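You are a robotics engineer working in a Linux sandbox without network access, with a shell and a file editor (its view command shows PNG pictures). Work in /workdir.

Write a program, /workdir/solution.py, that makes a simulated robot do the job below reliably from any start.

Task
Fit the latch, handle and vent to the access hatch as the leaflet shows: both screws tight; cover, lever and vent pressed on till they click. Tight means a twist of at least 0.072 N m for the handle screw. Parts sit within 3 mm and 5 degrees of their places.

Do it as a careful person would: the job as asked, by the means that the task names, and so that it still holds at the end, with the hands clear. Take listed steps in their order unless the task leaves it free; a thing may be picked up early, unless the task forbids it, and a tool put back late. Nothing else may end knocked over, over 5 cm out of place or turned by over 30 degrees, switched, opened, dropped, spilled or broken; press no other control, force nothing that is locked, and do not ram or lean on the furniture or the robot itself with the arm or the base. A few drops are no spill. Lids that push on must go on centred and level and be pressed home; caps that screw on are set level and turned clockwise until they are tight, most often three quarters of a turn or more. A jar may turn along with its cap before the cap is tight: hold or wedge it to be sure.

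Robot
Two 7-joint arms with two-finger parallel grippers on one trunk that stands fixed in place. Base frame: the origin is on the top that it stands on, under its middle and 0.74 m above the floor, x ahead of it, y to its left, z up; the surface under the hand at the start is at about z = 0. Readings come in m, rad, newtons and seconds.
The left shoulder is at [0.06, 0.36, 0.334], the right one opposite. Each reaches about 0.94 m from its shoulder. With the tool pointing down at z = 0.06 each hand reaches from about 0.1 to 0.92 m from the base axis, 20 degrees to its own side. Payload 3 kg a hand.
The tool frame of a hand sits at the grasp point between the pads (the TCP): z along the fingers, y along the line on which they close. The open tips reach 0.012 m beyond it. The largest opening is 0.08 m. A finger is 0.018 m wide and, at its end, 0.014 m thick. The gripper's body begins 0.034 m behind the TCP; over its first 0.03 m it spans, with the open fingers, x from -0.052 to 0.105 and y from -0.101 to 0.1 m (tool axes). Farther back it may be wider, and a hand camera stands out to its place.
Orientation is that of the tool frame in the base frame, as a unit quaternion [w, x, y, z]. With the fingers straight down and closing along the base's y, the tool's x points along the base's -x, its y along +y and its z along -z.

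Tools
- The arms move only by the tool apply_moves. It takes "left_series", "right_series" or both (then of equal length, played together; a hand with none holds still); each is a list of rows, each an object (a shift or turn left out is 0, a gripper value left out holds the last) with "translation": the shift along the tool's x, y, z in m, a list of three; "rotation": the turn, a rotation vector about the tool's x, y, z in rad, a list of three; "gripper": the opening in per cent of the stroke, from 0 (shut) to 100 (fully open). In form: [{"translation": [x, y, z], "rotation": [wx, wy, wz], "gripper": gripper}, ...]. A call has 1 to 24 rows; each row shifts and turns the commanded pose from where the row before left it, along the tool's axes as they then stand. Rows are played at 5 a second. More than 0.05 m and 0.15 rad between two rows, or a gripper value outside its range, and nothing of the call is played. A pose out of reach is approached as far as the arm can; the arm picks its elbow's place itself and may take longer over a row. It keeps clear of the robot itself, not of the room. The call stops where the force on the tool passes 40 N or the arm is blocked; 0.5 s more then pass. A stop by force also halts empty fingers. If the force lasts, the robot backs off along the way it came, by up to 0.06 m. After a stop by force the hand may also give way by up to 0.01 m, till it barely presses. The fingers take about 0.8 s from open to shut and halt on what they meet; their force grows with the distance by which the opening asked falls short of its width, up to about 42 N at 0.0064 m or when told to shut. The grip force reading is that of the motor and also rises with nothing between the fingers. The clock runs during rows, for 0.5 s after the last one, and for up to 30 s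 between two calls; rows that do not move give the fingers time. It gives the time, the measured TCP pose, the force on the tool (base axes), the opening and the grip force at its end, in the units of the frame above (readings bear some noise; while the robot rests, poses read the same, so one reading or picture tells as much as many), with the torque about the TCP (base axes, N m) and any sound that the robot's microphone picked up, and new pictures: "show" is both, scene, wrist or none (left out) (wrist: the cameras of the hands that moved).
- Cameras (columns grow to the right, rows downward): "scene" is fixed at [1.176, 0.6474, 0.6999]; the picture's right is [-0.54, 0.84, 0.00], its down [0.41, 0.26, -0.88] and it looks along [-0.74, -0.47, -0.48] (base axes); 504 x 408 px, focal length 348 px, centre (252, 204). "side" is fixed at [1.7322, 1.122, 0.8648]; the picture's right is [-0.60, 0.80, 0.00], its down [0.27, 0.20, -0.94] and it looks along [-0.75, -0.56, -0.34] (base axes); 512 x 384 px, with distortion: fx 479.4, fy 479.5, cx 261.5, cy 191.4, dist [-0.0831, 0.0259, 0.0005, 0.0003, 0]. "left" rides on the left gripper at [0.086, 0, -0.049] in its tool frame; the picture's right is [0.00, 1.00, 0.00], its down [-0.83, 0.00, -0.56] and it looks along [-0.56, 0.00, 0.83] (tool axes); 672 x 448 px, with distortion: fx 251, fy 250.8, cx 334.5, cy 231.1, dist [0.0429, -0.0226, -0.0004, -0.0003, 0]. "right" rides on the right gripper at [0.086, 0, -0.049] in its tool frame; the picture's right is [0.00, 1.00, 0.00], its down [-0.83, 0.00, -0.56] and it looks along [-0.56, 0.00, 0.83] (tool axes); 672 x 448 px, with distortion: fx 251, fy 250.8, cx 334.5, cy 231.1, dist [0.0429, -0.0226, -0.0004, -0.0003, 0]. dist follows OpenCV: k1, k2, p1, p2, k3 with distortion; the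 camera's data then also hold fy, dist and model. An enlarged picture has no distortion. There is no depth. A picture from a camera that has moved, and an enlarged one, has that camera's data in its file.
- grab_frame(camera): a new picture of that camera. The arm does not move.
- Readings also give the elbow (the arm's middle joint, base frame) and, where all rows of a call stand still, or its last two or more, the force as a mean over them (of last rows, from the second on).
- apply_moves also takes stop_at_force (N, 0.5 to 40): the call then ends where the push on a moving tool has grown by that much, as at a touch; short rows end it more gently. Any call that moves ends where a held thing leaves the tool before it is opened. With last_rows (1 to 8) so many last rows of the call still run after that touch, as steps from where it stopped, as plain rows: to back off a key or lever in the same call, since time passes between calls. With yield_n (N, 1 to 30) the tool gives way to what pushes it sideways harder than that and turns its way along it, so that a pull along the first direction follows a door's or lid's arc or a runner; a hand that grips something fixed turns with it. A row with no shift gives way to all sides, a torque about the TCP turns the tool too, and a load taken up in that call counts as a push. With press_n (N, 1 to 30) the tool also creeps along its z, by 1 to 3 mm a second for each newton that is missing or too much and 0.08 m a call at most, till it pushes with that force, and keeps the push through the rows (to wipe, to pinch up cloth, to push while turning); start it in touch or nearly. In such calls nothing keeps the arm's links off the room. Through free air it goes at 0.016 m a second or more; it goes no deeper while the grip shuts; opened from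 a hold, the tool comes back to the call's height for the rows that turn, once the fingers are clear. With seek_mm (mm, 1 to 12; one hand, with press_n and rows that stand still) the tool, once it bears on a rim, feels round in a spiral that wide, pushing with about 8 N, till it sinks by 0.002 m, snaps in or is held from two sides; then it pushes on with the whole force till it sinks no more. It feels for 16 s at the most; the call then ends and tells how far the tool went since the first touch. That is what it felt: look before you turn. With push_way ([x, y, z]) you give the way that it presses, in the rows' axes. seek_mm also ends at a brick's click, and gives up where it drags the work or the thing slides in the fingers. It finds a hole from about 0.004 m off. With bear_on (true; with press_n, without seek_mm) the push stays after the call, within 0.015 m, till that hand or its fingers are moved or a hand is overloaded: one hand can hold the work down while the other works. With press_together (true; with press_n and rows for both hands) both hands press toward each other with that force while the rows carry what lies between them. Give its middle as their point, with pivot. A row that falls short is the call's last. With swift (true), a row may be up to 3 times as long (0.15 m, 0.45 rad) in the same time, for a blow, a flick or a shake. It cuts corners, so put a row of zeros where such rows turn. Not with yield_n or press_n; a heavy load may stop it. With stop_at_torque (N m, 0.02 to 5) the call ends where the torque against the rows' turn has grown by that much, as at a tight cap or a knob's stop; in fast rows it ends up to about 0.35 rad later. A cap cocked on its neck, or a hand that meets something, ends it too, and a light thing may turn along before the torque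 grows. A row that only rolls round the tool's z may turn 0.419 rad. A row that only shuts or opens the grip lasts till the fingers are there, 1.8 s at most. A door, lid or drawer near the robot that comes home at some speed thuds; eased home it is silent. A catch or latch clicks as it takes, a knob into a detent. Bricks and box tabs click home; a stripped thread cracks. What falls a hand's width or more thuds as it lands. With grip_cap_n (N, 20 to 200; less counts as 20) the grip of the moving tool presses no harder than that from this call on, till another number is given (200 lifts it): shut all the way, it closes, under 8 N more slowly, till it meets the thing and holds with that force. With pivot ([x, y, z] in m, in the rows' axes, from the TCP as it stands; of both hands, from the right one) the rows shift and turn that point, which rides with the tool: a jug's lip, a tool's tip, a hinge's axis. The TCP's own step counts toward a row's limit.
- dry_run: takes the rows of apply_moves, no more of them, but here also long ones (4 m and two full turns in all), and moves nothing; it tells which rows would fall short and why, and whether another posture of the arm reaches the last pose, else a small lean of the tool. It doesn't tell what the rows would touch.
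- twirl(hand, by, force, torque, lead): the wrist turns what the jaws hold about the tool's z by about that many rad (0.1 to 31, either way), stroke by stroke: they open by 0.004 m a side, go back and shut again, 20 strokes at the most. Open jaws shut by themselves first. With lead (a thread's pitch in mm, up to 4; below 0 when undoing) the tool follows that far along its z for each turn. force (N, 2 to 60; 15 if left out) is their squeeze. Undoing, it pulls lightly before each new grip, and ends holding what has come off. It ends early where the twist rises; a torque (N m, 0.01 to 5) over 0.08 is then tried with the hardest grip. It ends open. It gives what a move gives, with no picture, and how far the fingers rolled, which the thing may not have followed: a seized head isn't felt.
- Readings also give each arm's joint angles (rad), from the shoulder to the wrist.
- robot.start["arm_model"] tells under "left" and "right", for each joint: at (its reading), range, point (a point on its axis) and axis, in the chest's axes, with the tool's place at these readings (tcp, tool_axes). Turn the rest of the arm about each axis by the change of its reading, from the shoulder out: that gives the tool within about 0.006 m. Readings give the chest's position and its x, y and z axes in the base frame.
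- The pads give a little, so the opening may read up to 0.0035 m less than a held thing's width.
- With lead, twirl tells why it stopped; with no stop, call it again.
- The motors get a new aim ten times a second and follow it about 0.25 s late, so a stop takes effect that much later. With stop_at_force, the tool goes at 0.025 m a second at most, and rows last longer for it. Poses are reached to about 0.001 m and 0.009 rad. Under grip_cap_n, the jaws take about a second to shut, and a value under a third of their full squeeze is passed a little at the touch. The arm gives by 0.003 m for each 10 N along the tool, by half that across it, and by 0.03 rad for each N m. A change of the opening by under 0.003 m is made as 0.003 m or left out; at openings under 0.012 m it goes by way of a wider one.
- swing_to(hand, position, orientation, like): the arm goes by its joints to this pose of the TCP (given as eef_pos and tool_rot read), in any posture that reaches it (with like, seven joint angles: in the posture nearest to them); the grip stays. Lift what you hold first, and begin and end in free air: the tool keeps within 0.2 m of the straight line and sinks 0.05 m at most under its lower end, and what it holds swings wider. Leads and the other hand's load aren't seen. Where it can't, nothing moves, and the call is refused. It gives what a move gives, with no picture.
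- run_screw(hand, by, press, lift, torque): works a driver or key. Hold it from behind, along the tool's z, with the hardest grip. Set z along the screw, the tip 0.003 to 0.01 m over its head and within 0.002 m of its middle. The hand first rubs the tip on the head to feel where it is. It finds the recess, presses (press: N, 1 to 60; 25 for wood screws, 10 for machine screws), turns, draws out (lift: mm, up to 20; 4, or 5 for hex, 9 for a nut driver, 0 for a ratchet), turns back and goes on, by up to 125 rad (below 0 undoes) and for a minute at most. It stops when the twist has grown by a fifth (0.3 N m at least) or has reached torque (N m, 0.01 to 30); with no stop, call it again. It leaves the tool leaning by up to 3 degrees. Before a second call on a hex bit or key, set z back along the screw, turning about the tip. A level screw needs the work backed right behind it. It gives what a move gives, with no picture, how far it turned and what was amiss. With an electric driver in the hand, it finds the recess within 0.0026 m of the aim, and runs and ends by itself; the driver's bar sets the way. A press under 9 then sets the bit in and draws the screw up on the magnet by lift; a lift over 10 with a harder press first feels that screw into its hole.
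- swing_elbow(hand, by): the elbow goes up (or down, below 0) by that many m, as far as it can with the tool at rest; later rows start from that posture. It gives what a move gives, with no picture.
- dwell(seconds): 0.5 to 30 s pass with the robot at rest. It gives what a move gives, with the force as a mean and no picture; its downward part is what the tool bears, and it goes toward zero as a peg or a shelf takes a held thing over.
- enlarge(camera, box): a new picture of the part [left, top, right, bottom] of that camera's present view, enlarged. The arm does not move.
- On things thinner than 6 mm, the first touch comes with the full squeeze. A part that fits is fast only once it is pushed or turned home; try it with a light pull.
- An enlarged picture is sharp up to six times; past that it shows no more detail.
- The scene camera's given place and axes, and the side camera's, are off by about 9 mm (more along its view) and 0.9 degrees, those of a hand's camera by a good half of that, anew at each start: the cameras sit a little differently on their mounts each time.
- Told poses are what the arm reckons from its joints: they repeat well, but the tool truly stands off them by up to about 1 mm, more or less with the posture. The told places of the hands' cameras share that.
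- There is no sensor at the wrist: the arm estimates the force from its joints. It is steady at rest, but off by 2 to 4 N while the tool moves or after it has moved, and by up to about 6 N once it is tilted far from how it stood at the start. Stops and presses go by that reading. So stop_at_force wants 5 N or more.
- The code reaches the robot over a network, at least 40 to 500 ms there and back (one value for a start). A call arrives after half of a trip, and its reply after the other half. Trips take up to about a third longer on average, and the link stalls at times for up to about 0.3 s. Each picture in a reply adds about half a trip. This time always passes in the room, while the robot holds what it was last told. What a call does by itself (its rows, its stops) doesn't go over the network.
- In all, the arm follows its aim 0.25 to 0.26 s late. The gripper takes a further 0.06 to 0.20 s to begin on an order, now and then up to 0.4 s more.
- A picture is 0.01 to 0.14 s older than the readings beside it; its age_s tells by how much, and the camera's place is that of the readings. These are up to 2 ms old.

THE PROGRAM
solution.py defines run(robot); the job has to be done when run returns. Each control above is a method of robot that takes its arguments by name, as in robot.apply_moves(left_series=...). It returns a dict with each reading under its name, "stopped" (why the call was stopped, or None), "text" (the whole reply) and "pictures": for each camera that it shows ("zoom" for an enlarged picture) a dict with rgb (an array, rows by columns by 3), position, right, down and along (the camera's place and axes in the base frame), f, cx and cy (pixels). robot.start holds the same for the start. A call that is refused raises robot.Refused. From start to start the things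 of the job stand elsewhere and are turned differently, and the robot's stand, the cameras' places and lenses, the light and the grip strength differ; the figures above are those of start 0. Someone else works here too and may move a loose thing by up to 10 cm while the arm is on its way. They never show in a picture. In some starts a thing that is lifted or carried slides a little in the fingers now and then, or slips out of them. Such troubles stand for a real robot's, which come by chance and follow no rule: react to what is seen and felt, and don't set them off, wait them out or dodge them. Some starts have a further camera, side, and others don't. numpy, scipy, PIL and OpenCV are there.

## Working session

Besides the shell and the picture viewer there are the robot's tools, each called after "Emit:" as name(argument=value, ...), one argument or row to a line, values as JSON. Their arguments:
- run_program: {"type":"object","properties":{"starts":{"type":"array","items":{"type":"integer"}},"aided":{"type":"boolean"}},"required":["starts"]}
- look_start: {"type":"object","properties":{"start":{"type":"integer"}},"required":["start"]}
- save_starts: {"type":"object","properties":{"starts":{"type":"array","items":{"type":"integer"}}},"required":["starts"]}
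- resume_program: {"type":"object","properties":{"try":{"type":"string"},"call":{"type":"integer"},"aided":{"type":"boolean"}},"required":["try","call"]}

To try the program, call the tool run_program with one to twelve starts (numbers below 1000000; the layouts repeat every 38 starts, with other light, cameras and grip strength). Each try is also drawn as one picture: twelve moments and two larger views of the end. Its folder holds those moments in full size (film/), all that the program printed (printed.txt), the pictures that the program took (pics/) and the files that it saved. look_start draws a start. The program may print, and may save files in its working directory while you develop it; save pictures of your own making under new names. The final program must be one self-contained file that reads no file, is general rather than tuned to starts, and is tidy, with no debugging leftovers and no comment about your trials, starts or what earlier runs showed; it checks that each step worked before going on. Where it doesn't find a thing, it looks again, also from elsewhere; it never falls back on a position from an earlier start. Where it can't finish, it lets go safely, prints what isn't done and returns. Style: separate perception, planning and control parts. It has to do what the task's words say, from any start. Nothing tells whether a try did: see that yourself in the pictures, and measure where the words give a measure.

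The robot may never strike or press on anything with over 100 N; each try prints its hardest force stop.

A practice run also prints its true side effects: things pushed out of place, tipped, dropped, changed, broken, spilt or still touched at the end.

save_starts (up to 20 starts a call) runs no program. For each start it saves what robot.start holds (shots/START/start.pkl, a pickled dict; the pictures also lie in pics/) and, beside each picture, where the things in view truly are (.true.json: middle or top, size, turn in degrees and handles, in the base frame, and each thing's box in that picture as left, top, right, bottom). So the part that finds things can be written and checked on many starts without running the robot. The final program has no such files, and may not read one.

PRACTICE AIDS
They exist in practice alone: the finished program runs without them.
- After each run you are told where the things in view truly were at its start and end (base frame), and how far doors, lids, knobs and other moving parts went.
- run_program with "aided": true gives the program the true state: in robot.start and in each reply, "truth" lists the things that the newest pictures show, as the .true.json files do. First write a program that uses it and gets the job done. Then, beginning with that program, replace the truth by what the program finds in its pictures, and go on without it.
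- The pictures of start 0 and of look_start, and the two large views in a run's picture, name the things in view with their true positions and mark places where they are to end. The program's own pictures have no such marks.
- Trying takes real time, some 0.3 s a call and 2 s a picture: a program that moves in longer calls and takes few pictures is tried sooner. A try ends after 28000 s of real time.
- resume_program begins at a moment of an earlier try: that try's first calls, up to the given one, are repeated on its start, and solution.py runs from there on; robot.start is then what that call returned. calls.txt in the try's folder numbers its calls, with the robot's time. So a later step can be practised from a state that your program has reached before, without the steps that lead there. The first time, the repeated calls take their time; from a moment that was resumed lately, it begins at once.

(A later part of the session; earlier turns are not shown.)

```bash
cd /workdir; cat src/e_planning.py src/f_choices.py
```

```text
# ======================================================================================
# Planning: clearance and routes
# ======================================================================================

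class Trouble(Exception):
    """A step did not work as it was planned."""


class Unreachable(Trouble):
    """The arm has no way to where it is wanted."""


class Thing:
    """A part with its last known pose, which is None while it is lost or held."""

    def __init__(self, name, kind, pose=None, seat=None):
        self.name, self.kind, self.pose, self.seat = name, kind, pose, seat
        self.fitted = False
        self.is_tight = False
        self.presses = 0
        self.taken_from = None
        self.last_place = None

    @property
    def middle(self):
        return apply(self.pose, self.kind.middle)


class World:
    """What is known about the room."""

    MAST = (False, shift(-0.03, 0, 0.5), np.array([0.11, 0.07, 0.5]))
    UNSEEN = (False, shift(0.85, 0, 0), np.array([0.65, 1.2, 0.37]))
    BENCH_TOP = np.array([[-0.2, -0.1], [0.57, 0.27]])

    def __init__(self):
        self.bench = None
        self.is_surveyed = False
        self.hatch, self.driver = Thing("hatch", HATCH), Thing("driver", DRIVER)
        self.parts = [Thing(seat.name, seat.kind, seat=seat) for seat in SEATS]
        self.things = [self.hatch, self.driver, *self.parts]
        self.arms = {}
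        self.sounds = ""

    def riders(self):
        """The parts that are in or on the hatch."""
        return [part for part in self.parts if part.fitted or part.pose is not None
                and is_inside(False, np.array([0.125, 0.095, 0.2]), apply(inverse(self.hatch.pose), part.middle))]

    def loose(self):
        return [part for part in self.parts if part.pose is not None and not part.fitted]

    def move_hatch(self, pose):
        for part in self.riders():
            part.pose = rigid(pose @ inverse(self.hatch.pose) @ part.pose)
        self.hatch.pose = rigid(pose)

    def shapes(self, without=()):
        """The holders and the things, each with its pose."""
        fixed = [] if self.bench is None else [(HOLDERS, self.bench), (LEAFLET, self.bench)]
        return fixed + [(t.kind.shape, t.pose) for t in self.things if t.pose is not None and t not in without]

    def solids(self, without=()):
        return [solid for shape, pose in self.shapes(without) for solid in shape.placed(pose)]

    def obstacles(self, side, without=()):
        fixed = [self.UNSEEN] if self.bench is None else SURROUNDINGS.placed(self.bench)
        if self.bench is not None and not self.is_surveyed:
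            fixed.append((True, self.bench, np.array([0.06, 0.06, 0.24])))
        others = [solid for other, solids in self.arms.items() if other != side for solid in solids]
        return Solids(fixed + [self.MAST] + others + self.solids(without))

    def overhang(self, points):
        """How far points lie beyond the edge of the bench."""
        local = apply(inverse(self.bench), points)[..., :2]
        return np.maximum(self.BENCH_TOP[0] - local, local - self.BENCH_TOP[1]).max(-1)


class Solids:
    """Boxes and cylinders, with the distances of other things from them."""

    def __init__(self, placed):
        self.round, self.poses, self.halves = (np.array(column) for column in zip(*placed))
        self.spans = self.extents(slice(None), self.poses[:, :3, :3])

    def distances(self, points):
        axes = self.poses[:, :3, :3]
        local = points @ np.hstack(list(axes)) - np.einsum("oj,oji->oi", self.poses[:, :3, 3], axes).ravel()
        local = np.abs(local).reshape(points.shape[:-1] + (-1, 3))
        local[..., self.round, 0] = np.hypot(local[..., self.round, 0], local[..., self.round, 1])
        local[..., self.round, 1] = 0
        beyond = local - self.halves
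        return np.linalg.norm(np.maximum(beyond, 0), axis=-1) + np.minimum(beyond.max(-1), 0)

    def extents(self, index, axes):
        """How far solids reach along axes that are given in their own frames."""
        sizes = np.abs(axes) * self.halves[index, None]
        return sizes[..., 2] + np.where(self.round[index, None], np.hypot(sizes[..., 0], sizes[..., 1]),
                                        sizes[..., 0] + sizes[..., 1])

    def lowest(self, poses):
        """The height of our lowest point, for each pose that we may be put in."""
        placed = np.asarray(poses)[:, None] @ self.poses
        return (placed[..., 2, 3] - self.extents(slice(None), placed[..., 2:3, :3])[..., 0]).min(1)

    def gaps(self, others, poses, far=0.03, enough=-np.inf):
        """For each pose of the other solids and each of these, at least how far it is from all of ours.

        A pose is not looked at further once one of its gaps is found to be under enough.
        """
        placed = np.asarray(poses)[:, None] @ others.poses
        centres, spans = placed[..., :3, 3], others.extents(slice(None), placed[..., :3, :3])
        gaps = np.full(placed.shape[:2], far)
        for o, pose in enumerate(self.poses):
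            offsets = centres - pose[:3, 3]
            n, k = np.nonzero(np.all(np.abs(offsets) - spans - self.spans[o] < gaps[..., None], -1)
                              & (gaps.min(1, keepdims=True) >= enough))
            if not len(n):
                continue
            theirs, offset = placed[n, k, :3, :3].transpose(0, 2, 1) @ pose[:3, :3], offsets[n, k] @ pose[:3, :3]
            apart = np.full(len(n), -np.inf)
            for axes_of in (self.face_axes, self.edge_axes):
                near = np.nonzero(apart < gaps[n, k])[0]
                if len(near):
                    axes = axes_of(theirs[near], offset[near])
                    along = np.abs(axes @ offset[near, :, None])[..., 0] - self.extents([o], axes)
                    along -= others.extents(k[near], axes @ theirs[near].transpose(0, 2, 1))
                    apart[near] = np.maximum(apart[near], along.max(1))
            gaps[n, k] = np.minimum(gaps[n, k], apart)
        return gaps

    @staticmethod
    def face_axes(theirs, offset):
        radial = unit(offset[:, None] * (1, 1, 0) + 1e-7)
        return np.concatenate([np.broadcast_to(np.eye(3), theirs.shape), theirs, radial], 1)

    @staticmethod
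    def edge_axes(theirs, _):
        return unit(np.concatenate([theirs @ skew(axis) for axis in np.eye(3)], 1) + 1e-7)


@functools.lru_cache(maxsize=None)
def hand_solids(millimetres):
    return Solids(hand_shape(millimetres * MM).solids)


class Space:
    """The room that one arm has, with its fingers at some opening and maybe a load between them.

    A load is a kind and its pose in the tool frame.
    """

    BODY_MARGIN = np.where(np.arange(len(hand_shape(0).solids)) < 8, 0, 2 * MM)
    ARM_MARGIN = 8 * MM
    FREE = 12 * MM
    CLUTTER = 56 * MM

    def __init__(self, world, arm, opening, load=None, without=()):
        self.world, self.arm, self.load = world, arm, load
        self.obstacles = world.obstacles(arm.side, without)
        self.hand = hand_solids(round(opening / MM))
        self.carried = None if load is None else Solids(load[0].shape.placed(load[1]))

    def hand_gaps(self, poses):
        return (self.obstacles.gaps(self.hand, poses) - self.BODY_MARGIN).min(1)

    def gaps(self, poses):
        """The clearance in free air, which begins above whatever may lie on the bench unnoticed."""
        gaps = np.minimum(self.hand_gaps(poses), self.hand.lowest(poses) - self.CLUTTER)
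        if self.load is not None:
            gaps = np.min([gaps, self.obstacles.gaps(self.carried, poses).min(1), self.carried.lowest(poses) - self.CLUTTER], 0)
        return gaps

    def arm_gaps(self, joints):
        """The clearance of the links from the room, and of forearm and hand from the arm's own foot."""
        arm, links = self.arm, self.arm.links(joints)
        centres, tools = arm.spheres(links), links[:, 7] @ arm.tool
        moving, lower, outer = arm.sphere_links >= 2, arm.sphere_links <= 2, arm.sphere_links >= 5
        room = self.obstacles.distances(centres[:, moving]).min(-1) - arm.radii[moving]
        own = (np.linalg.norm(centres[:, outer, None] - centres[:, None, arm.sphere_links <= 1], axis=-1)
               - arm.radii[outer, None] - arm.radii[arm.sphere_links <= 1])
        in_tool = (centres[:, lower] - tools[:, None, :3, 3]) @ tools[:, :3, :3]
        hand = self.hand.distances(in_tool).min(-1) - arm.radii[lower]
        return np.min([room.min(1) - self.ARM_MARGIN, own.min((1, 2)), hand.min(1)], 0)

    def postures(self, *poses):
        """Postures at the first pose from which the arm can glide through the others, and their costs.

        In a glide the arm goes on to whichever posture is nearest.
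        """
        later = None
        for index, pose in reversed(list(enumerate(poses))):
            joints = self.arm.postures(pose)
            costs = np.where(self.arm.slack(joints) > 0.02, 0.0, np.inf)
            if later is not None:
                distance, angle = difference(pose, poses[index + 1])
                nearest = np.linalg.norm(joints[:, None] - later[0], axis=-1).argmin(1)
                is_smooth = np.abs(joints - later[0][nearest]).max(1) < 0.2 + 6 * distance + 1.5 * angle
                costs = np.maximum(costs, np.where(is_smooth, later[1][nearest], np.inf))
            good = np.nonzero(costs < np.inf)[0]
            if len(good):
                gaps = self.arm_gaps(joints[good])
                crowding = np.where(gaps < 0, np.inf, 1.5 * np.maximum(1 - gaps / (20 * MM), 0))
                costs[good] = np.maximum(costs[good], self.arm.strain(joints[good]) + crowding)
            later = joints, costs
            if not np.any(costs < np.inf):
                break
        return joints[costs < np.inf], costs[costs < np.inf]

    def best_posture(self, now, *poses):
        """The best of these postures for an arm that comes from the given one, and its cost."""
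        joints, costs = self.postures(*poses)
        if not len(joints):
            return None, np.inf
        costs = costs + 0.3 * np.abs(joints - now).max(1) + 0.1 * np.linalg.norm(joints - now, axis=1)
        return joints[np.argmin(costs)], costs.min()

    def lifted(self, pose, least=0.0):
        """The pose raised till the hand is in free air, or None."""
        poses = np.array([moved(pose, EZ * height) for height in np.arange(least, least + 0.24, 0.01)])
        free = np.nonzero(self.gaps(poses) > self.FREE + 4 * MM)[0]
        return poses[free[0]] if len(free) else None

    def can_swing(self, a, b):
        shares = np.linspace(0, 1, 3 + int(np.abs(b - a).sum() / 0.06))
        joints = a + shares[:, None] * (b - a)
        tools = self.arm.links(joints)[:, 7] @ self.arm.tool
        places = tools[:, :3, 3]
        line = places[0] + shares[:, None] * (places[-1] - places[0])
        if np.linalg.norm(places - line, axis=1).max() > 0.16 or places[:, 2].min() < line[:, 2].min() - 0.04:
            return False
        if self.load is not None:
            overhang, leans = self.world.overhang(places), np.arccos(-tools[:, 2, 2].clip(-1, 1))
            if overhang.max() > max(overhang[[0, -1]].max() + 5 * MM, -0.04):
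                return False
            if leans.max() > leans[[0, -1]].max() + 25 * DEG:
                return False
        for gaps, wanted in ((self.gaps(tools), self.FREE), (self.arm_gaps(joints), 0)):
            if gaps.min() < min(wanted, gaps[0] - 1 * MM):
                return False
        return True

    def stops_between(self, a, b, random):
        """Postures that a route may pass through, in ever wider batches."""
        ends = [self.arm.forward(a), self.arm.forward(b)]
        for wide in (0, 0, 0.5, 1, 1, 1.5, 1.5):
            batch = []
            for share, height in itertools.product((0, 0.25, 0.5, 0.75, 1), (0.04, 0.12)):
                near = np.clip(a + share * (b - a) + random.normal(0, 0.5 * wide, 7), self.arm.low, self.arm.high)
                pose = self.arm.forward(near)
                pose[:3, 3] = blend(*ends, share)[:3, 3] + random.normal(0, 0.01 + 0.05 * wide, 3)
                pose[2, 3] = max(pose[2, 3], 0.05) + height * (1 + wide)
                pose = self.lifted(pose)
                joints = [] if pose is None else self.postures(pose)[0]
                if len(joints):
                    batch.append(joints[np.argmin(np.linalg.norm(joints - near, axis=1))])
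            yield batch

    def route(self, a, b):
        """The postures to swing through from a to b, or None."""
        if self.can_swing(a, b):
            return [b]
        nodes, checked = [a, b], {(0, 1): False}
        for batch in self.stops_between(a, b, np.random.default_rng(1)):
            nodes += batch
            heights = np.array([self.arm.forward(node)[2, 3] for node in nodes])
            costs = 0.8 + 1.35 * np.abs(np.array(nodes)[:, None] - nodes).max(-1) + 2 * heights
            while True:
                for edge, passable in checked.items():
                    costs[edge] = costs[edge] if passable else np.inf
                before = csgraph.dijkstra(costs, indices=0, return_predecessors=True)[1]
                if before[1] < 0:
                    break
                chain = [1]
                while chain[0]:
                    chain.insert(0, before[chain[0]])
                for i, j in zip(chain, chain[1:]):
                    if (i, j) not in checked:
                        checked[i, j] = self.can_swing(nodes[i], nodes[j])
                    if not checked[i, j]:
                        break
                else:
                    return [nodes[i] for i in chain[1:]]
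        return None


# ======================================================================================
# Planning: views and grasps
# ======================================================================================

def downward(yaw, pitch=0.0):
    """The tool pointing down with its camera facing along yaw; pitch turns the camera downward."""
    return rotations(EZ, yaw) @ rotations(EY, pitch) @ np.diag([-1.0, 1.0, -1.0])


def cheapest(space, now, options, count=1, limit=12):
    """Of options (cost, poses), so many of the best that the arm can reach, as (cost, poses, posture)."""
    found = []
    for cost, poses in sorted(options, key=lambda option: option[0]):
        if len(found) >= limit or len(found) >= count and cost >= found[count - 1][0]:
            break
        posture, strain = space.best_posture(now, *poses)
        if posture is not None:
            found = sorted([*found, (cost + strain, poses, posture)], key=lambda option: option[0])
    return found[:count]


def plan_views(hand, points, distance, slant, earlier=(), azimuth=None, without=()):
    """Tool poses that show the points well, and from another side than earlier eyes did."""
    space, solids, middle = hand.space(), hand.world.solids(without), points.mean(0)
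    offset = place_of(hand.TOLD_MOUNT)
    options = []
    for around, lean, scale in itertools.product(np.arange(16) * math.pi / 8, (0, -14 * DEG, 14 * DEG), (1, 1.4, 1.9)):
        way = bearing(around, slant + lean)
        eye = middle + way * distance * scale
        cost = 5 * hidden(points, eye, solids).mean() + abs(lean) + 1.5 * (scale - 1)
        cost += sum(4 * max(0.0, 0.8 - angle_between(way, other - middle)) for other in earlier)
        cost += 0 if azimuth is None else 2 * abs(wrap(around - azimuth))
        rotation = downward(around + math.pi, max(0.0, 26 * DEG - slant - lean) + min(0.0, 45 * DEG - slant - lean))
        pose = frame(eye - rotation @ offset, rotation)
        options.append((cost + 0.2 * difference(pose, hand.pose)[1], [pose]))
    free = space.gaps([poses[0] for _, poses in options]) > Space.FREE + 5 * MM
    return cheapest(space, hand.joints, itertools.compress(options, free), 4)


def plan_rest(hand):
    """A pose high over the arm's own foot, out of the other arm's way."""
    side = np.sign(hand.arm.shoulder[1])
    return frame(hand.arm.shoulder + (0.27, 0.14 * side, 0.17), downward(0.5 * side))


class Grasps:
    """Ways to hold a part: tool poses in its frame, the points pinched, the widths there and costs."""

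    TIP = 12 * MM

    def __init__(self, rows):
        self.poses, self.points, self.widths, self.costs = (np.array(column) for column in zip(*rows))

    @classmethod
    def in_use(cls, hand):
        return cls([(inverse(hand.load[1]), np.zeros(3), hand.opening + 1 * MM, 0.0)])


@functools.lru_cache(maxsize=None)
def grasps_of(kind):
    """All the ways to hold a kind of part in which only the pads touch it."""
    rows, own = [], Solids(kind.shape.solids)
    for rank, (point, axis, width, past) in enumerate(kind.pinches):
        spots = [(0, depth) for depth in np.linspace(3 * MM, Grasps.TIP - past, 7 if past < 9 * MM else 1)]
        spots += [(side * 4.5 * MM, depth * MM) for side in (-1, 1) for depth in (5, 8.4) if 0 < past < 9 * MM]
        poses, costs = [], []
        for sign, angle, (across, depth) in itertools.product((1, -1), np.arange(48) * 7.5 * DEG, spots):
            rotation = rotations(axis, angle) @ axes_from(np.cross(axis, EY if axis[0] == 1 else EX), sign * axis)
            shallow = (depth - 3 * MM) / max(Grasps.TIP - past - 3 * MM, 1 * MM)
            poses.append(frame(point - rotation @ (across, 0, depth), rotation))
            costs.append(0.15 * rank + 0.8 * shallow ** 2 + 40 * abs(across))
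        gaps = own.gaps(hand_solids(round(width / MM + 3)), poses)
        clear = (gaps[:, 4:].min(1) > 1 * MM) & (gaps[:, :4].min(1) > 0.8 * MM)
        rows += [(poses[i], point, width, costs[i]) for i in np.nonzero(clear)[0]]
    return Grasps(rows)


Reach = collections.namedtuple("Reach", "cost grasp held opening tool out over is_nudged")


class Access:
    """The ways in which a hand can get at a part that is at some pose, to take it or to leave it there.

    Empty, the hand comes from "out" or goes there; with the part it passes through "over".
    The part travels the given way for its last stretch. With a nudge, a turn about the vertical
    and a shift toward one finger, the hand stands off by so much and the closing fingers move the part.
    """

    def __init__(self, hand, kind, pose, play, without=(), way=-0.03 * EZ, grasps=None, wanted=True, nudge=(0, 0)):
        self.hand, self.kind, self.pose, self.way, self.without = hand, kind, pose, way, without
        self.grasps = grasps = grasps or grasps_of(kind)
        self.part, self.solved, self.is_nudged = Solids(kind.shape.placed(pose)), {}, any(nudge)
        copies = pose @ np.array(kind.symmetries)
        upward = np.einsum("ci,gij->gcj", copies[:, 2, :3], grasps.poses[:, :3, :3])
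        lean, roll = np.arccos(-upward[..., 2].clip(-1, 1)), np.arcsin(np.abs(upward[..., 1]).clip(0, 1))
        possible = (lean < 62 * DEG) & (roll < (8 if kind.is_round else 40) * DEG) & np.reshape(wanted, (-1, 1))
        self.grasp, self.copy = np.nonzero(possible)
        self.costs = 0.6 * (lean[possible] / (30 * DEG)) ** 2 + 2 * roll[possible]
        self.tools = copies[self.copy] @ grasps.poses[self.grasp]
        room = play + 2 * abs(nudge[1]) + min(2 * kind.radius, 0.06) * math.sin(abs(nudge[0]))
        self.openings = np.minimum(grasps.widths[self.grasp] + room, hand.FULL_OPENING)
        if self.is_nudged:
            points = np.einsum("nij,nj->ni", copies[self.copy, :3, :3], grasps.points[self.grasp]) + copies[self.copy, :3, 3]
            self.tools[:, :3, 3] -= points
            self.tools = turn(EZ, nudge[0]) @ self.tools
            self.tools[:, :3, 3] += points + unit(self.tools[:, :3, 1] * (1, 1, 0)) * nudge[1]
        self.obstacles = hand.world.obstacles(hand.side, without)
        for opening in set(self.openings):
            these = np.nonzero(self.openings == opening)[0]
            self.costs[these] += self.tightness(opening, self.tools[these])
        self.priors = np.full(len(grasps.costs), np.inf)
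        np.minimum.at(self.priors, self.grasp, self.costs)
        self.usable = self.priors < np.inf

    def tightness(self, opening, tools):
        fingers = hand_solids(round(opening / MM))
        gaps = self.obstacles.gaps(fingers, tools, 8 * MM, 0.0) - Space.BODY_MARGIN
        tips, body = gaps[:, :4].min(1), gaps[:, 4:].min(1)
        free = (tips > 0.5 * MM) & (body > 0)
        if self.is_nudged and free.any():
            free[free] = self.part.gaps(fingers, tools[free], 2 * MM).min(1) > 1.5 * MM
        return np.where(free, 0.4 * np.maximum(1 - tips / (2 * MM), 0) + 0.5 * np.maximum(1 - body / (6 * MM), 0), np.inf)

    def way_out(self, space, tool):
        """The poses by which the empty hand gets clear: straight up, or first back along the fingers."""
        for back in (0, 0.025, 0.045, 0.08):
            turning = tool @ shift(z=-back)
            poses = [blend(tool, turning, share) for share in np.linspace(0, 1, 7)[1:-1]]
            poses += [moved(turning, EZ * height) for height in np.arange(0, 0.25, 0.01)]
            gaps = np.minimum(space.hand_gaps(poses), self.part.gaps(space.hand, poses).min(1))
            free = np.nonzero(np.minimum(gaps, space.hand.lowest(poses) - Space.CLUTTER)[8:] > Space.FREE + 4 * MM)[0]
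            if len(free) and gaps[:8 + free[0]].min() > 0:
                return [turning, poses[8 + free[0]]] if back else [poses[8 + free[0]]]
        return None

    def way_over(self, space, tool):
        """The poses by which the hand gets clear with the part. It may brush what the part lay against."""
        start = moved(tool, -self.way)
        upright = self.way[2] < 0
        for back in (0, 0.025, 0.045, 0.08) if upright else (0,):
            lifted = tool if back else start
            turning = moved(lifted, EZ * 3 * MM) @ shift(z=-back) if back else start
            over = space.lifted(turning)
            if over is not None:
                poses = [blend(a, b, share) for a, b in ((tool, turning), (turning, over)) for share in np.arange(1, 9) / 8]
                brushing = self.obstacles.gaps(space.carried, [tool, *poses]).min(1)
                if space.hand_gaps(poses).min() > -0.5 * MM and brushing.min() > min(brushing[0], 0) - 2 * MM:
                    return [turning, over]
        return None

    def reach(self, row):
        hand, index, tool = self.hand, self.grasp[row], self.tools[row]
        empty = Space(hand.world, hand.arm, self.openings[row], None, self.without)
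        held = inverse(self.kind.symmetries[self.copy[row]] @ self.grasps.poses[index])
        loaded = Space(hand.world, hand.arm, self.grasps.widths[index], (self.kind, held), self.without)
        if self.is_nudged:
            before, after = (self.obstacles.gaps(loaded.carried, [pose]).min() for pose in (self.pose @ inverse(held), tool))
            if after < min(before, 0) - 1.5 * MM:
                return None
        if not len(empty.postures(tool)[0]):
            return None
        out = self.way_out(empty, tool)
        over = out and self.way_over(loaded, tool)
        if not over:
            return None
        cost = self.costs[row] + empty.best_posture(hand.joints, *out[::-1], tool, *over)[1]
        return Reach(cost, index, held, self.openings[row], tool, out, over, self.is_nudged) if cost < np.inf else None

    def solve(self, index):
        """The best reach with one of the grasps, or None."""
        if index not in self.solved:
            rows, best = np.nonzero((self.grasp == index) & (self.costs < np.inf))[0], None
            priors = self.costs[rows] + [0.3 * difference(self.tools[row], self.hand.pose)[1] for row in rows]
            for prior, row in sorted(zip(priors, rows)):
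                if best is not None and prior >= best.cost:
                    break
                reach = self.reach(row)
                best = reach if best is None or reach and reach.cost < best.cost else best
            self.solved[index] = best
        return self.solved[index]


class Choice:
    """Accesses to several places as one. Each comes with the cost of choosing it."""

    def __init__(self, options):
        self.options, self.grasps = options, options[0][1].grasps
        self.priors = np.min([cost + access.priors for cost, access in options], 0)
        self.usable = self.priors < np.inf

    def solve(self, index):
        reaches = [reach._replace(cost=reach.cost + cost) for cost, access in self.options
                   if access.usable[index] and (reach := access.solve(index))]
        return min(reaches, key=lambda reach: reach.cost, default=None)


def best_transfer(*accesses, patience=40):
    """The cost and the reaches of the best grasp that serves at all the places, or None."""
    grasps = accesses[0].grasps
    priors = grasps.costs + sum(access.priors for access in accesses)
    best, found = None, 0
    for _ in range(patience):
        index = np.argmin(priors)
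        if priors[index] == np.inf or best is not None and (priors[index] > best[0] - 0.5 or found > 5):
            break
        reaches = list(itertools.takewhile(bool, (access.solve(index) for access in accesses)))
        alike = np.einsum("gij,ij->g", grasps.poses[:, :3, :3], grasps.poses[index, :3, :3]) > 2.9
        priors[alike] += 0.05 if len(reaches) == len(accesses) else 0.7
        priors[index] = np.inf
        if len(reaches) == len(accesses):
            found += 1
            cost = grasps.costs[index] + sum(reach.cost for reach in reaches)
            best = (cost, *reaches) if best is None or cost < best[0] else best
    return best
```

```bash
cd /workdir; cat src/c_search.py; cat src/d_kinematics.py
```

```text
# ======================================================================================
# Perception: searching the bench
# ======================================================================================

def edge_pixels(picture):
    """The pixels on edges, with a second pixel further along the edge, and how plain each edge is."""
    across, down = (cv2.Sobel(picture.tones, cv2.CV_32F, *order, scale=1 / 8) for order in ((1, 0), (0, 1)))
    xx, yy, xy = np.sum(across * across, 2), np.sum(down * down, 2), np.sum(across * down, 2)
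    strength = np.sqrt((xx + yy) / 2 + np.hypot((xx - yy) / 2, xy))
    rows, columns = np.nonzero(strength > 0.014)
    angles = np.arctan2(2 * xy[rows, columns], (xx - yy)[rows, columns]) / 2
    pixels, normals = np.column_stack([columns, rows]), np.column_stack([np.cos(angles), np.sin(angles)])
    peak = strength[rows, columns]
    keep = (peak >= sample(strength, pixels + normals)) & (peak > sample(strength, pixels - normals))
    keep &= picture.shows(pixels)
    return pixels[keep], (pixels + normals[:, ::-1] * (-1, 1))[keep], (peak ** 2 / (peak ** 2 + 0.045 ** 2))[keep]


def unexplained_edges(picture, known):
    """The picture's edge pixels without those that belong to the known shapes at their poses."""
    pixels, further, belief = picture.edges
    drawn = np.zeros((*picture.size[::-1], 2), np.float32)
    for shape, pose in known:
        points, tangents, _, _ = visible_edges(shape, apply(inverse(pose), place_of(picture.pose)))
        (starts, depth), (ends, _) = (picture.project(apply(pose, points + side * shape.spacing * tangents))
                                      for side in (-0.6, 0.6))
        for i in np.nonzero(picture.shows(starts, -20))[0]:
            cv2.line(drawn, starts[i].round().astype(int), ends[i].round().astype(int),
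                     unit(ends[i] - starts[i]).tolist(), max(3, round(2.5 * MM * picture.focal / depth[i])))
    keep = np.abs(np.sum(drawn[pixels[:, 1], pixels[:, 0]] * (further - pixels), 1)) < 0.95
    return pixels[keep], further[keep], belief[keep]


def outline_of(solid):
    shape = Shape()
    shape.solids = [solid]
    return shape.corners()


class EdgeMap:
    """The edges of several pictures laid onto level planes over a patch, sorted by their direction.

    Edges at a plane's height fall together in all pictures. The patch is given in the origin's axes.
    """

    DIRECTIONS = 8
    LAYER = 4 * MM

    def __init__(self, pictures, origin, patch, cell, known=()):
        self.pictures, self.origin, self.cell = pictures, origin, cell
        self.known = [solid for shape, pose in known for solid in shape.placed(pose)]
        self.edges = [unexplained_edges(picture, known) for picture in pictures]
        self.low = np.array(patch[0], float)
        self.size = np.ceil((patch[1] - self.low) / cell).astype(int) + 1
        self.grid = np.stack(np.meshgrid(*(np.arange(n) for n in self.size)), -1) * cell + self.low
        self.layers = {}

    def cells(self, picture, directions, height):
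        """Where rays from the camera meet the plane."""
        eye = apply(inverse(self.origin), place_of(picture.pose))
        ways = directions @ self.origin[:3, :3]
        return (eye[:2] + ways[:, :2] * (height - eye[2]) / np.minimum(ways[:, 2:], -0.05) - self.low) / self.cell

    def seen(self, picture, height):
        """Which cells of the plane a picture shows."""
        def paint(directions, value):
            hull = cv2.convexHull(self.cells(picture, directions, height).astype(np.float32))
            cv2.fillConvexPoly(mask, np.round(hull * 8).astype(np.int32), value, shift=3)

        mask = np.zeros(self.size[::-1], np.uint8)
        paint(picture.ray(np.array([(0, 0), (1, 0), (1, 1), (0, 1)]) * (picture.size - 9) + 4), 1)
        for solid in [*self.known, *picture.in_the_way]:
            corners = outline_of(solid)
            if corners[:, 2].max() > height + 1 * MM:
                corners[:, 2] = np.maximum(corners[:, 2], height)
                paint(unit(corners - place_of(picture.pose)), 0)
        return cv2.erode(mask, np.ones((3, 3), np.uint8))

    def layer(self, index):
        if index not in self.layers:
            height = index * self.LAYER
            total = np.zeros((*self.size[::-1], self.DIRECTIONS), np.float32)
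            count = np.zeros(self.size[::-1], np.float32)
            for picture, (pixels, further, belief) in zip(self.pictures, self.edges):
                mask = self.seen(picture, height)
                x, y, w, h = cv2.boundingRect(mask)
                if w * h:
                    at, to = (self.cells(picture, picture.ray(p), height) - (x, y) for p in (pixels, further))
                    keep = np.all((at > 0) & (at < (w - 1, h - 1)), 1)
                    angles = np.arctan2(*(to - at)[keep].T[::-1]) * self.DIRECTIONS / math.pi
                    columns, rows = np.round(at[keep]).astype(int).T
                    found = np.zeros((h, w, self.DIRECTIONS), np.float32)
                    for near in (np.floor(angles), np.floor(angles) + 1):
                        np.maximum.at(found, (rows, columns, near.astype(int) % self.DIRECTIONS),
                                      (belief[keep] * np.minimum(2 - 2 * np.abs(angles - near), 1)).astype(np.float32))
                    found = 0.3 * found + 0.7 * cv2.dilate(found, np.ones((3, 3), np.uint8))
                    total[y:y + h, x:x + w] += found * mask[y:y + h, x:x + w, None]
                    count += mask
            mean = total / (count[..., None] + 0.4)
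            clutter = cv2.blur(mean.mean(2), (9, 9))
            self.layers[index] = np.ascontiguousarray((mean - clutter[..., None]).transpose(2, 0, 1))
        return self.layers[index]

    def scores(self, points, tangents, weights):
        """How well edge points match the map, for each cell that their origin may lie over."""
        scores = np.zeros(self.size[::-1], np.float32)
        directions = np.round(np.arctan2(tangents[:, 1], tangents[:, 0]) * self.DIRECTIONS / math.pi).astype(int)
        steps = np.round(points / (self.cell, self.cell, self.LAYER)).astype(int)
        w, h = self.size
        for (x, y, z), direction, weight in zip(steps, directions % self.DIRECTIONS, weights / weights.sum()):
            into = scores[max(-y, 0):h - max(y, 0), max(-x, 0):w - max(x, 0)]
            cv2.scaleAdd(self.layer(z)[direction, max(y, 0):h + min(y, 0), max(x, 0):w + min(x, 0)], weight, into, into)
        return scores

    def search(self, shape, pose, yaws, allowed, count=1, most=48):
        """The best places of a shape that lies like the pose over the origin, turned by any of the yaws."""
        points, tangents, _, weights = visible_edges(shape, apply(inverse(pose), (0.01, 0.02, 3)))
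        chosen = np.unique(np.linspace(0, len(points) - 1, most).round().astype(int))
        points, tangents, weights = apply(pose, points[chosen]), tangents[chosen] @ pose[:3, :3].T, weights[chosen]
        best, best_yaw = np.full(self.size[::-1], -1, np.float32), np.zeros(self.size[::-1], np.float32)
        for yaw in yaws:
            rotation = rotations(EZ, yaw)
            scores = self.scores(points @ rotation.T, tangents @ rotation.T, weights)
            best_yaw[scores > best] = yaw
            np.maximum(best, scores, out=best)
        return self.peaks(best, best_yaw, pose, allowed, count)

    def peaks(self, best, best_yaw, pose, allowed, count):
        best, found = np.where(allowed, best, np.float32(-1)), []
        for _ in range(count):
            _, score, _, cell = cv2.minMaxLoc(best)
            x, y = self.low + np.array(cell) * self.cell
            found.append((score, self.origin @ flat(x, y, 0, best_yaw[cell[::-1]]) @ pose))
            cv2.circle(best, cell, round(14 * MM / self.cell), -1, -1)
        return found

    def spots(self, height):
        """How much each cell of a plane stands out from its surroundings, in all pictures that show it."""
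        total, count = np.zeros((2, *self.size[::-1]), np.float32)
        width = 2 * round(13 * MM / self.cell) + 1
        for picture in self.pictures:
            mask = self.seen(picture, height)
            x, y, w, h = cv2.boundingRect(mask)
            if w * h:
                points = np.dstack([self.grid[y:y + h, x:x + w], np.full((h, w), height)])
                tones = sample(picture.tones, picture.project(apply(self.origin, points))[0])
                levels = np.clip((tones - (2, -1, -1)) * (70, 110, 110), 0, 255)
                step = (levels - cv2.medianBlur(levels.astype(np.uint8), width)) / (70, 110, 110)
                contrast = np.clip(-step[..., 1] / 0.3, 0, 0.75) + np.clip(np.abs(step[..., 0]) / 0.9, 0, 0.6)
                total[y:y + h, x:x + w] += np.minimum(contrast, 1) * mask[y:y + h, x:x + w]
                count += mask
        return total / (count + 0.3)

    def search_screws(self, level, allowed, count):
        """The best places of spots that look like a screw lying at that level."""
        spots = cv2.GaussianBlur(self.spots(level + 3 * MM), (0, 0), 0.6 * MM / self.cell)
        lying = SCREW.lying(SCREW.ups[0], 0, 0, 0, level)
        axis = unit(lying[:3, 2] * (1, 1, 0))
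        basis = np.array([axis, np.cross(EZ, axis)]) * MM

        def mean_at(rotation, places):
            steps = np.round(np.array(places) @ basis @ rotation.T / self.cell).astype(int) + margin
            return sum(padded[y:y + self.size[1], x:x + self.size[0]] for x, y, _ in steps) / len(places)

        margin = round(22 * MM / self.cell)
        padded = np.pad(spots, margin)
        best, best_yaw = np.full((2, *self.size[::-1]), -1, np.float32)
        for yaw in np.arange(36) * 10 * DEG:
            rotation = rotations(EZ, yaw)
            inner = [mean_at(rotation, [(x + dx, 0) for dx in (-2.5, 0, 2.5)]) for x in (-8.5, 0, 8)]
            head = mean_at(rotation, [(10.5, -3.2), (10.5, 3.2)]) - mean_at(rotation, [(-10.5, -3.6), (-10.5, 3.6)])
            ends = [mean_at(rotation, [(side * x, y) for x in (17, 19) for y in (-1, 1)]) for side in (-1, 1)]
            sides = [mean_at(rotation, [(x, side * 7.5) for x in (-11, -6, -1, 4)]) for side in (-1, 1)]
            scores = (0.5 * np.min(inner, 0) + 0.5 * np.mean(inner, 0) + 0.2 * head
                      - 0.7 * np.max(ends, 0) - 0.35 * sum(sides))
            best_yaw[scores > best] = yaw
            np.maximum(best, scores, out=best)
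        return self.peaks(best, best_yaw, lying, allowed, count)


def yellow_places(picture):
    """Where the yellow blobs of a picture would be if they were the driver's grip, with their sizes."""
    tones, eye = picture.tones, place_of(picture.pose)
    yellow = ((tones[..., 1] - np.median(tones[..., 1]) > 0.75) & (tones[..., 2] > 0.3)).astype(np.uint8)
    _, _, boxes, centres = cv2.connectedComponentsWithStats(cv2.morphologyEx(yellow, cv2.MORPH_CLOSE, np.ones((5, 5))))
    for area, ray in zip(boxes[1:, cv2.CC_STAT_AREA], picture.ray(centres[1:])):
        distance = (0.17 - eye[2]) / min(ray[2], -0.2)
        size = area * (distance / picture.focal) ** 2 * (ray @ picture.pose[:3, 2]) ** 3
        if area > 40 and 600 * MM ** 2 < size < 8000 * MM ** 2:
            yield area, eye + ray * distance


def find_bench(picture, near):
    """The score and the pose of the holders, with the driver near a place."""
    edges = EdgeMap([picture], shift(near[0], near[1]), np.array([[-0.5, -0.5], [0.5, 0.5]]), 4 * MM)
    return edges.search(LANDMARKS, np.eye(4), np.arange(180) * 2 * DEG, np.linalg.norm(edges.grid, axis=-1) < 0.07,
                        most=150)[0]


def refine_bench(pictures, bench, known):
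    edges = EdgeMap(pictures, bench, np.array([[-0.12, -0.1], [0.16, 0.28]]), 2 * MM, known)
    _, pose = edges.search(HOLDERS, np.eye(4), np.arange(-6, 6, 0.7) * DEG, np.linalg.norm(edges.grid, axis=-1) < 0.05,
                           most=200)[0]
    return Fit(pictures, HOLDERS, pose, spread(3, 3, 0, 0, 0, 1), 3 * MM, edges.known)


MOUNT_SPREAD = spread(4, 4, 9, 0.5, 0.5, 0.5)


def find_hatch(pictures, bench, patch, known):
    """The best fit of the hatch, for a camera whose mount may still be off."""
    edges = EdgeMap(pictures, bench, patch, 4 * MM, known)
    _, pose = edges.search(HATCH.shape, np.eye(4), np.arange(180) * 2 * DEG, True, most=120)[0]
    return max((Fit(pictures, HATCH.shape, pose @ turn(EZ, half), spread(8, 8, 0, 0, 0, 3), reach, edges.known,
                    mount_spread=MOUNT_SPREAD) for half in (0, math.pi) for reach in (16 * MM, 30 * MM)),
               key=lambda fit: fit.score)


def calibrate(far, near, mount, hatch, blockers):
    """Sets the mount that the pictures share so that all of them agree on the hatch. Gives the last fit."""
    best, random = (None, None), np.random.default_rng(1)
    for attempt in range(8):
        mount[:] = mount if attempt == 0 else twisted(np.eye(4), random.normal(0, MOUNT_SPREAD * (attempt > 1)))
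        pose = hatch
        for pictures, reach in ((far, 25), (far, 10), (far + near, 6), (far + near, 2)):
            fit = Fit(pictures, HATCH.shape, pose, spread(5, 5, 0, 0, 0, 2), reach * MM, blockers,
                      mount_spread=MOUNT_SPREAD)
            mount[:], pose = mount @ fit.mount_change, fit.pose
        if best[0] is None or fit.score > best[0].score:
            best = fit, mount.copy()
        if fit.score > 0.82:
            break
    mount[:] = best[1]
    return best[0]


def best_fit(pictures, shape, poses, pose_spread, reach, blockers, restarts=0, pivot=None, worth="merit"):
    """The best fit from any of the poses, tried again so many times from near the first or the best one."""
    def fit_from(pose, reach, start=0):
        points = apply(pose, shape.corners())
        showing = [picture for picture in pictures if picture.shows(picture.project(points)[0]).mean() > 0.25]
        return Fit(showing or pictures, shape, pose, pose_spread, reach, blockers, pivot, start=start)

    worth, random = operator.attrgetter(worth), np.random.default_rng(1)
    best = max((fit_from(pose, reach) for pose in poses), key=worth)
    for attempt in range(restarts):
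        aside = random.normal(0, 0.6 * pose_spread) * (attempt > 1)
        if attempt % 2:
            best = max(best, fit_from(poses[0], reach / 2, aside), key=worth)
        else:
            best = max(best, fit_from(best.first_pose, reach / (1 + attempt % 4), best.state[:6] + aside), key=worth)
    return best


def fit_held_screw(picture, poses, closing, blockers):
    """Finds the head of a pinched screw first, and then how far the shank has swung about it."""
    def pivot_of(pose):
        top = apply(pose, SCREW_TOP)
        return frame(top, axes_from(top - place_of(picture.pose), closing))

    def best_of(twists, poses, reach):
        starts = [twisted(pivot_of(pose), twist) @ pose for pose in poses for twist in twists]
        return best_fit([picture], SCREW.shape, starts, spread(1, 0.7, 0.2, 4, 8, 4), reach, blockers, 0,
                        pivot_of(poses[0]), "evidence")

    fit = best_of([(x * MM, y * MM, 0, 0, 0, 0) for x in np.arange(-3, 3.1, 0.75) for y in (-0.6, 0, 0.6)], poses, 1.2 * MM)
    swung = best_of([(0, 0, 0, 0, pitch * DEG, 0) for pitch in range(-48, 49, 6)], [fit.pose], 1.2 * MM)
    return swung if swung.evidence > fit.evidence + 1 else fit


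def attitudes(kind, thorough):
    """The ways a part may lie: its upward side, how high it is propped up, and whether it rests flat."""
    if kind is LEVER:
        rolled = [rotations(EX, roll * DEG) @ rotations(EY, pitch * DEG) @ EZ
                  for pitch in (0, -13, 13) for roll in (0, 65, 90, 115, 180, -65, -90, -115)]
        return ([(up, 0, False) for up in rolled] + [(up, 12 * MM, False) for up in rolled[:8]]
                + [(up, sunk * MM, False) for up in rolled[::8] for sunk in (-14, -28)])
    found = [(up, 0, True) for up in kind.ups[:None if thorough else 1]]
    if thorough and kind is not SCREW:
        arounds = [0] if kind.is_round else np.arange(0, 360 / kind.turns, 45) * DEG
        found += [(bearing(around, slant * DEG), 0, False) for around in arounds for slant in (15, 30, 50, 75, 130, 155)]
    return found


def search_part(kind, pictures, bench, patch, known, levels, thorough):
    """Fits of the part at the likeliest places in a patch of the bench, the best first.

    Each level is a height and a test of the places at which a part can lie at that height.
    """
    cell = 1 * MM if kind is SCREW else np.clip(kind.radius / 18, 1.5 * MM, 3 * MM)
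    edges, found = EdgeMap(pictures, bench, patch, cell, known), []
    places = apply(bench, np.dstack([edges.grid, np.zeros(edges.size[::-1])]))
    for height, can_lie in levels:
        allowed = can_lie(places)
        if kind is SCREW:
            found += [(score, pose, True) for score, pose in edges.search_screws(height, allowed, 4)]
            continue
        for up, raised, is_flat in attitudes(kind, thorough):
            period = 2 * math.pi / (kind.turns if abs(up[2]) == 1 else 1)
            yaws = [0] if kind.is_round and abs(up[2]) == 1 else np.arange(0, period, 1.6 * cell / kind.radius)
            found += [(score, pose, is_flat) for score, pose in edges.search(
                kind.shape, kind.lying(up, 0, 0, 0, height + raised), yaws, allowed, 2 if is_flat else 1)]
    fits = []
    for score, pose, is_flat in sorted(found, key=lambda item: -item[0])[:12]:
        if score > (0.35 if kind is SCREW else 0.2):
            fit = best_fit(pictures, kind.shape, [pose], LYING_SPREAD if is_flat else PROPPED_SPREAD,
                           (3 if is_flat else 8) * MM, edges.known)
            fit.is_flat, fit.merit = is_flat, fit.merit + (score - 0.6 if kind is SCREW else 0.03 * is_flat)
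            fits.append(fit)
    return sorted(fits, key=lambda fit: -fit.merit)


LYING_SPREAD = spread(2, 2, 0.2, 0.3, 0.3, 4)
PROPPED_SPREAD = spread(5, 5, 5, 14, 14, 7)
STANDING_SPREAD = spread(2, 2, 0.5, 2, 2, 8)
DROOPING_SPREAD = spread(1, 1, 1.5, 2, 2, 3)
GLANCE_SPREAD = spread(1, 1, 0.7, 0, 0, 3)
SEATED_SPREAD = spread(1.5, 1.5, 3, 2, 2, 2)
COCKED_SPREAD = spread(2.5, 2.5, 4, 7, 7, 3)
NUDGED_SPREAD = spread(2, 2, 1, 5, 3, 8)
SLID_SPREAD = spread(5, 0.5, 5, 3, 12, 3)
HELD_SPREAD = collections.defaultdict(lambda: spread(1, 0.3, 0.7, 0.5, 1, 1), {
    LEVER: spread(1, 0.4, 1, 2, 2, 2), SPINDLE: spread(1, 0.3, 0.7, 1, 2, 2)})


def resting_like(world, kind, pose):
    """The poses near the given one in which a part rests flat on the bench or on the hatch."""
    middle, up = apply(pose, kind.middle), pose[2, :3]
    spin = turn(EZ, math.atan2(up[1], up[0]) if kind.is_round and abs(up[2]) < 0.7 else 0)
    pose = pose @ spin
    up = max(kind.ups[:1] if kind is SCREW else kind.ups, key=lambda up: up @ pose[2, :3])
    plain = kind.lying(up, *middle[:2], 0, HATCH_TOP if apply(pose, kind.corners)[:, 2].min() > 0.04 else 0)
    yaw = yaw_of(pose @ inverse(plain))
    turns = (0, 15, -15, 180) if kind is SCREW else (0,)
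    return [frame(middle) @ turn(EZ, yaw + angle * DEG) @ frame(-middle) @ plain for angle in turns]


# ======================================================================================
# Planning: the arms
# ======================================================================================

def angle_about(axis, a, b):
    """The turn about an axis that takes the vectors a to the vectors b."""
    return np.arctan2(np.cross(a, b) @ axis, np.sum(a * b, -1) - (a @ axis) * (b @ axis))


def angles_about_two(first, second, a, b):
    """Both ways to take a to b by a turn about the second axis and then one about the first.

    The axes are at right angles. Each way comes with the mask of the rows for which it exists.
    """
    along_first, along_second = b @ first, a @ second
    rest = np.sum(a * a, -1) - along_first ** 2 - along_second ** 2
    across = np.sqrt(np.maximum(rest, 0))[:, None] * np.cross(first, second)
    middle = along_first[:, None] * first + along_second[:, None] * second
    return [(angle_about(first, c, b), angle_about(second, a, c), rest > 0)
            for c in (middle + across, middle - across)]


class Arm:
    """Kinematics of one arm, with its links as rows of spheres."""

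    def __init__(self, start, side):
        model = start["arm_model"][side]
        chest = frame(start["chest position"], np.array(start["chest axes"]).T)
        self.side = side
        self.low, self.high = np.array(model["range"]).T
        self.axes = unit(np.array(model["axis"]) @ chest[:3, :3].T)
        self.points = apply(chest, model["point"])
        self.tool = chest @ frame(model["tcp"], Rotation.from_matrix(np.array(model["tool_axes"]).T).as_matrix())
        straight = self.links(-np.array([model["at"]]))[0]
        self.axes = np.array([straight[i + 1, :3, :3] @ self.axes[i] for i in range(7)])
        self.points = np.array([apply(straight[i + 1], self.points[i]) for i in range(7)])
        self.tool = straight[7] @ self.tool
        self.shoulder, self.elbow, self.wrist = shoulder, elbow, wrist = self.points[[1, 3, 5]]
        upper, fore, across = self.axes[2], self.axes[4], self.axes[3]
        flange = apply(self.tool, (0, 0, -0.21))
        spheres = ([(0, shoulder - EZ * d, 0.085) for d in (0.1, 0.2, 0.28)]
                   + [(1, shoulder + self.axes[1] * d, 0.07) for d in (-0.06, 0.06)]
                   + [(2, shoulder + upper * np.sign(upper @ (elbow - shoulder)) * d, 0.068) for d in (0.1, 0.17, 0.24)]
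                   + [(3, elbow + across * d, 0.062) for d in (-0.055, 0.055)]
                   + [(5, wrist - fore * np.sign(fore @ (wrist - elbow)) * d, 0.066) for d in (0.3, 0.23, 0.16)]
                   + [(5, wrist - fore * np.sign(fore @ (wrist - elbow)) * d + self.axes[5] * side, 0.056)
                      for d in (0.09, 0) for side in (-0.07, 0, 0.07)]
                   + [(6, flange + self.tool[:3, 2] * d, 0.052) for d in (-0.035, 0.01)])
        self.sphere_links = np.array([link for link, _, _ in spheres])
        self.sphere_points = np.array([[*point, 1] for _, point, _ in spheres])
        self.radii = np.array([radius for _, _, radius in spheres])

    def links(self, joints):
        """For each posture, the motions of the foot and the seven links from the zero posture."""
        poses = np.tile(np.eye(4), (len(joints), 8, 1, 1))
        for i in range(7):
            step = np.tile(np.eye(4), (len(joints), 1, 1))
            step[:, :3, :3] = rotations(self.axes[i], joints[:, i])
            step[:, :3, 3] = self.points[i] - step[:, :3, :3] @ self.points[i]
            poses[:, i + 1] = poses[:, i] @ step
        return poses

    def forward(self, joints):
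        return self.links(np.array([joints]))[0, 7] @ self.tool

    def postures(self, pose, last=None):
        """The elbow-bent postures within the joint ranges that put the tool at the pose."""
        if last is None:
            last = np.arange(self.low[6] + 0.03, self.high[6], 0.06)
        motion = pose @ inverse(self.tool)
        seen = apply(inverse(motion), self.shoulder) - self.points[6]
        seen = rotations(self.axes[6], last) @ seen + self.points[6] - self.wrist
        upper, fore = self.shoulder - self.elbow, self.wrist - self.elbow
        cosine = (upper @ upper + fore @ fore - np.sum(seen ** 2, -1)) / (
            2 * np.linalg.norm(upper) * np.linalg.norm(fore))
        reached = np.abs(cosine) < 1
        last, seen = last[reached], seen[reached]
        bend = wrap(angle_about(self.axes[3], fore, upper) - np.arccos(cosine[reached]))
        found = [np.zeros((0, 7))]
        wanted = rotations(self.axes[3], -bend) @ upper - fore
        for fifth, sixth, exists in angles_about_two(self.axes[4], self.axes[5], seen, wanted):
            below = (rotations(self.axes[3], bend) @ rotations(self.axes[4], fifth)
                     @ rotations(self.axes[5], sixth) @ rotations(self.axes[6], last))
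            above = motion[:3, :3] @ below.transpose(0, 2, 1)
            along = np.tile(self.axes[2], (len(last), 1))
            for first, second, _ in angles_about_two(self.axes[0], self.axes[1], along, above @ self.axes[2]):
                rest = rotations(self.axes[1], -second) @ rotations(self.axes[0], -first) @ above
                third = angle_about(self.axes[2], self.axes[1], rest @ self.axes[1])
                found.append(np.column_stack([first, second, third, bend, fifth, sixth, last])[exists])
        found = np.vstack(found)
        return found[np.all((found > self.low) & (found < self.high), 1)]

    def spheres(self, links):
        """The centres of the spheres that wrap the arm, for each posture."""
        return np.einsum("nkij,kj->nki", links[:, self.sphere_links, :3], self.sphere_points)

    def slack(self, joints):
        """How far the postures are from the ends of the joint ranges."""
        return np.minimum(joints - self.low, self.high - joints).min(-1)

    def strain(self, joints):
        """A cost for postures near the ends of the ranges, stretched out or twisted round."""
        slack = self.slack(joints)
        near_end = 1.2 * np.maximum(1 - slack / 0.45, 0) ** 2 + 3 * np.maximum(1 - slack / 0.12, 0)
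        stretched = np.maximum(1.0 - joints[:, 3], 0)
        twisted_round = np.maximum(np.abs(joints[:, [2, 4]]) - 1.4, 0).sum(1) + 3 * np.maximum(0.1 - joints[:, 5], 0)
        return near_end + 2 * stretched + twisted_round + 0.1 * np.abs(joints[:, [2, 4]]).sum(1)
```

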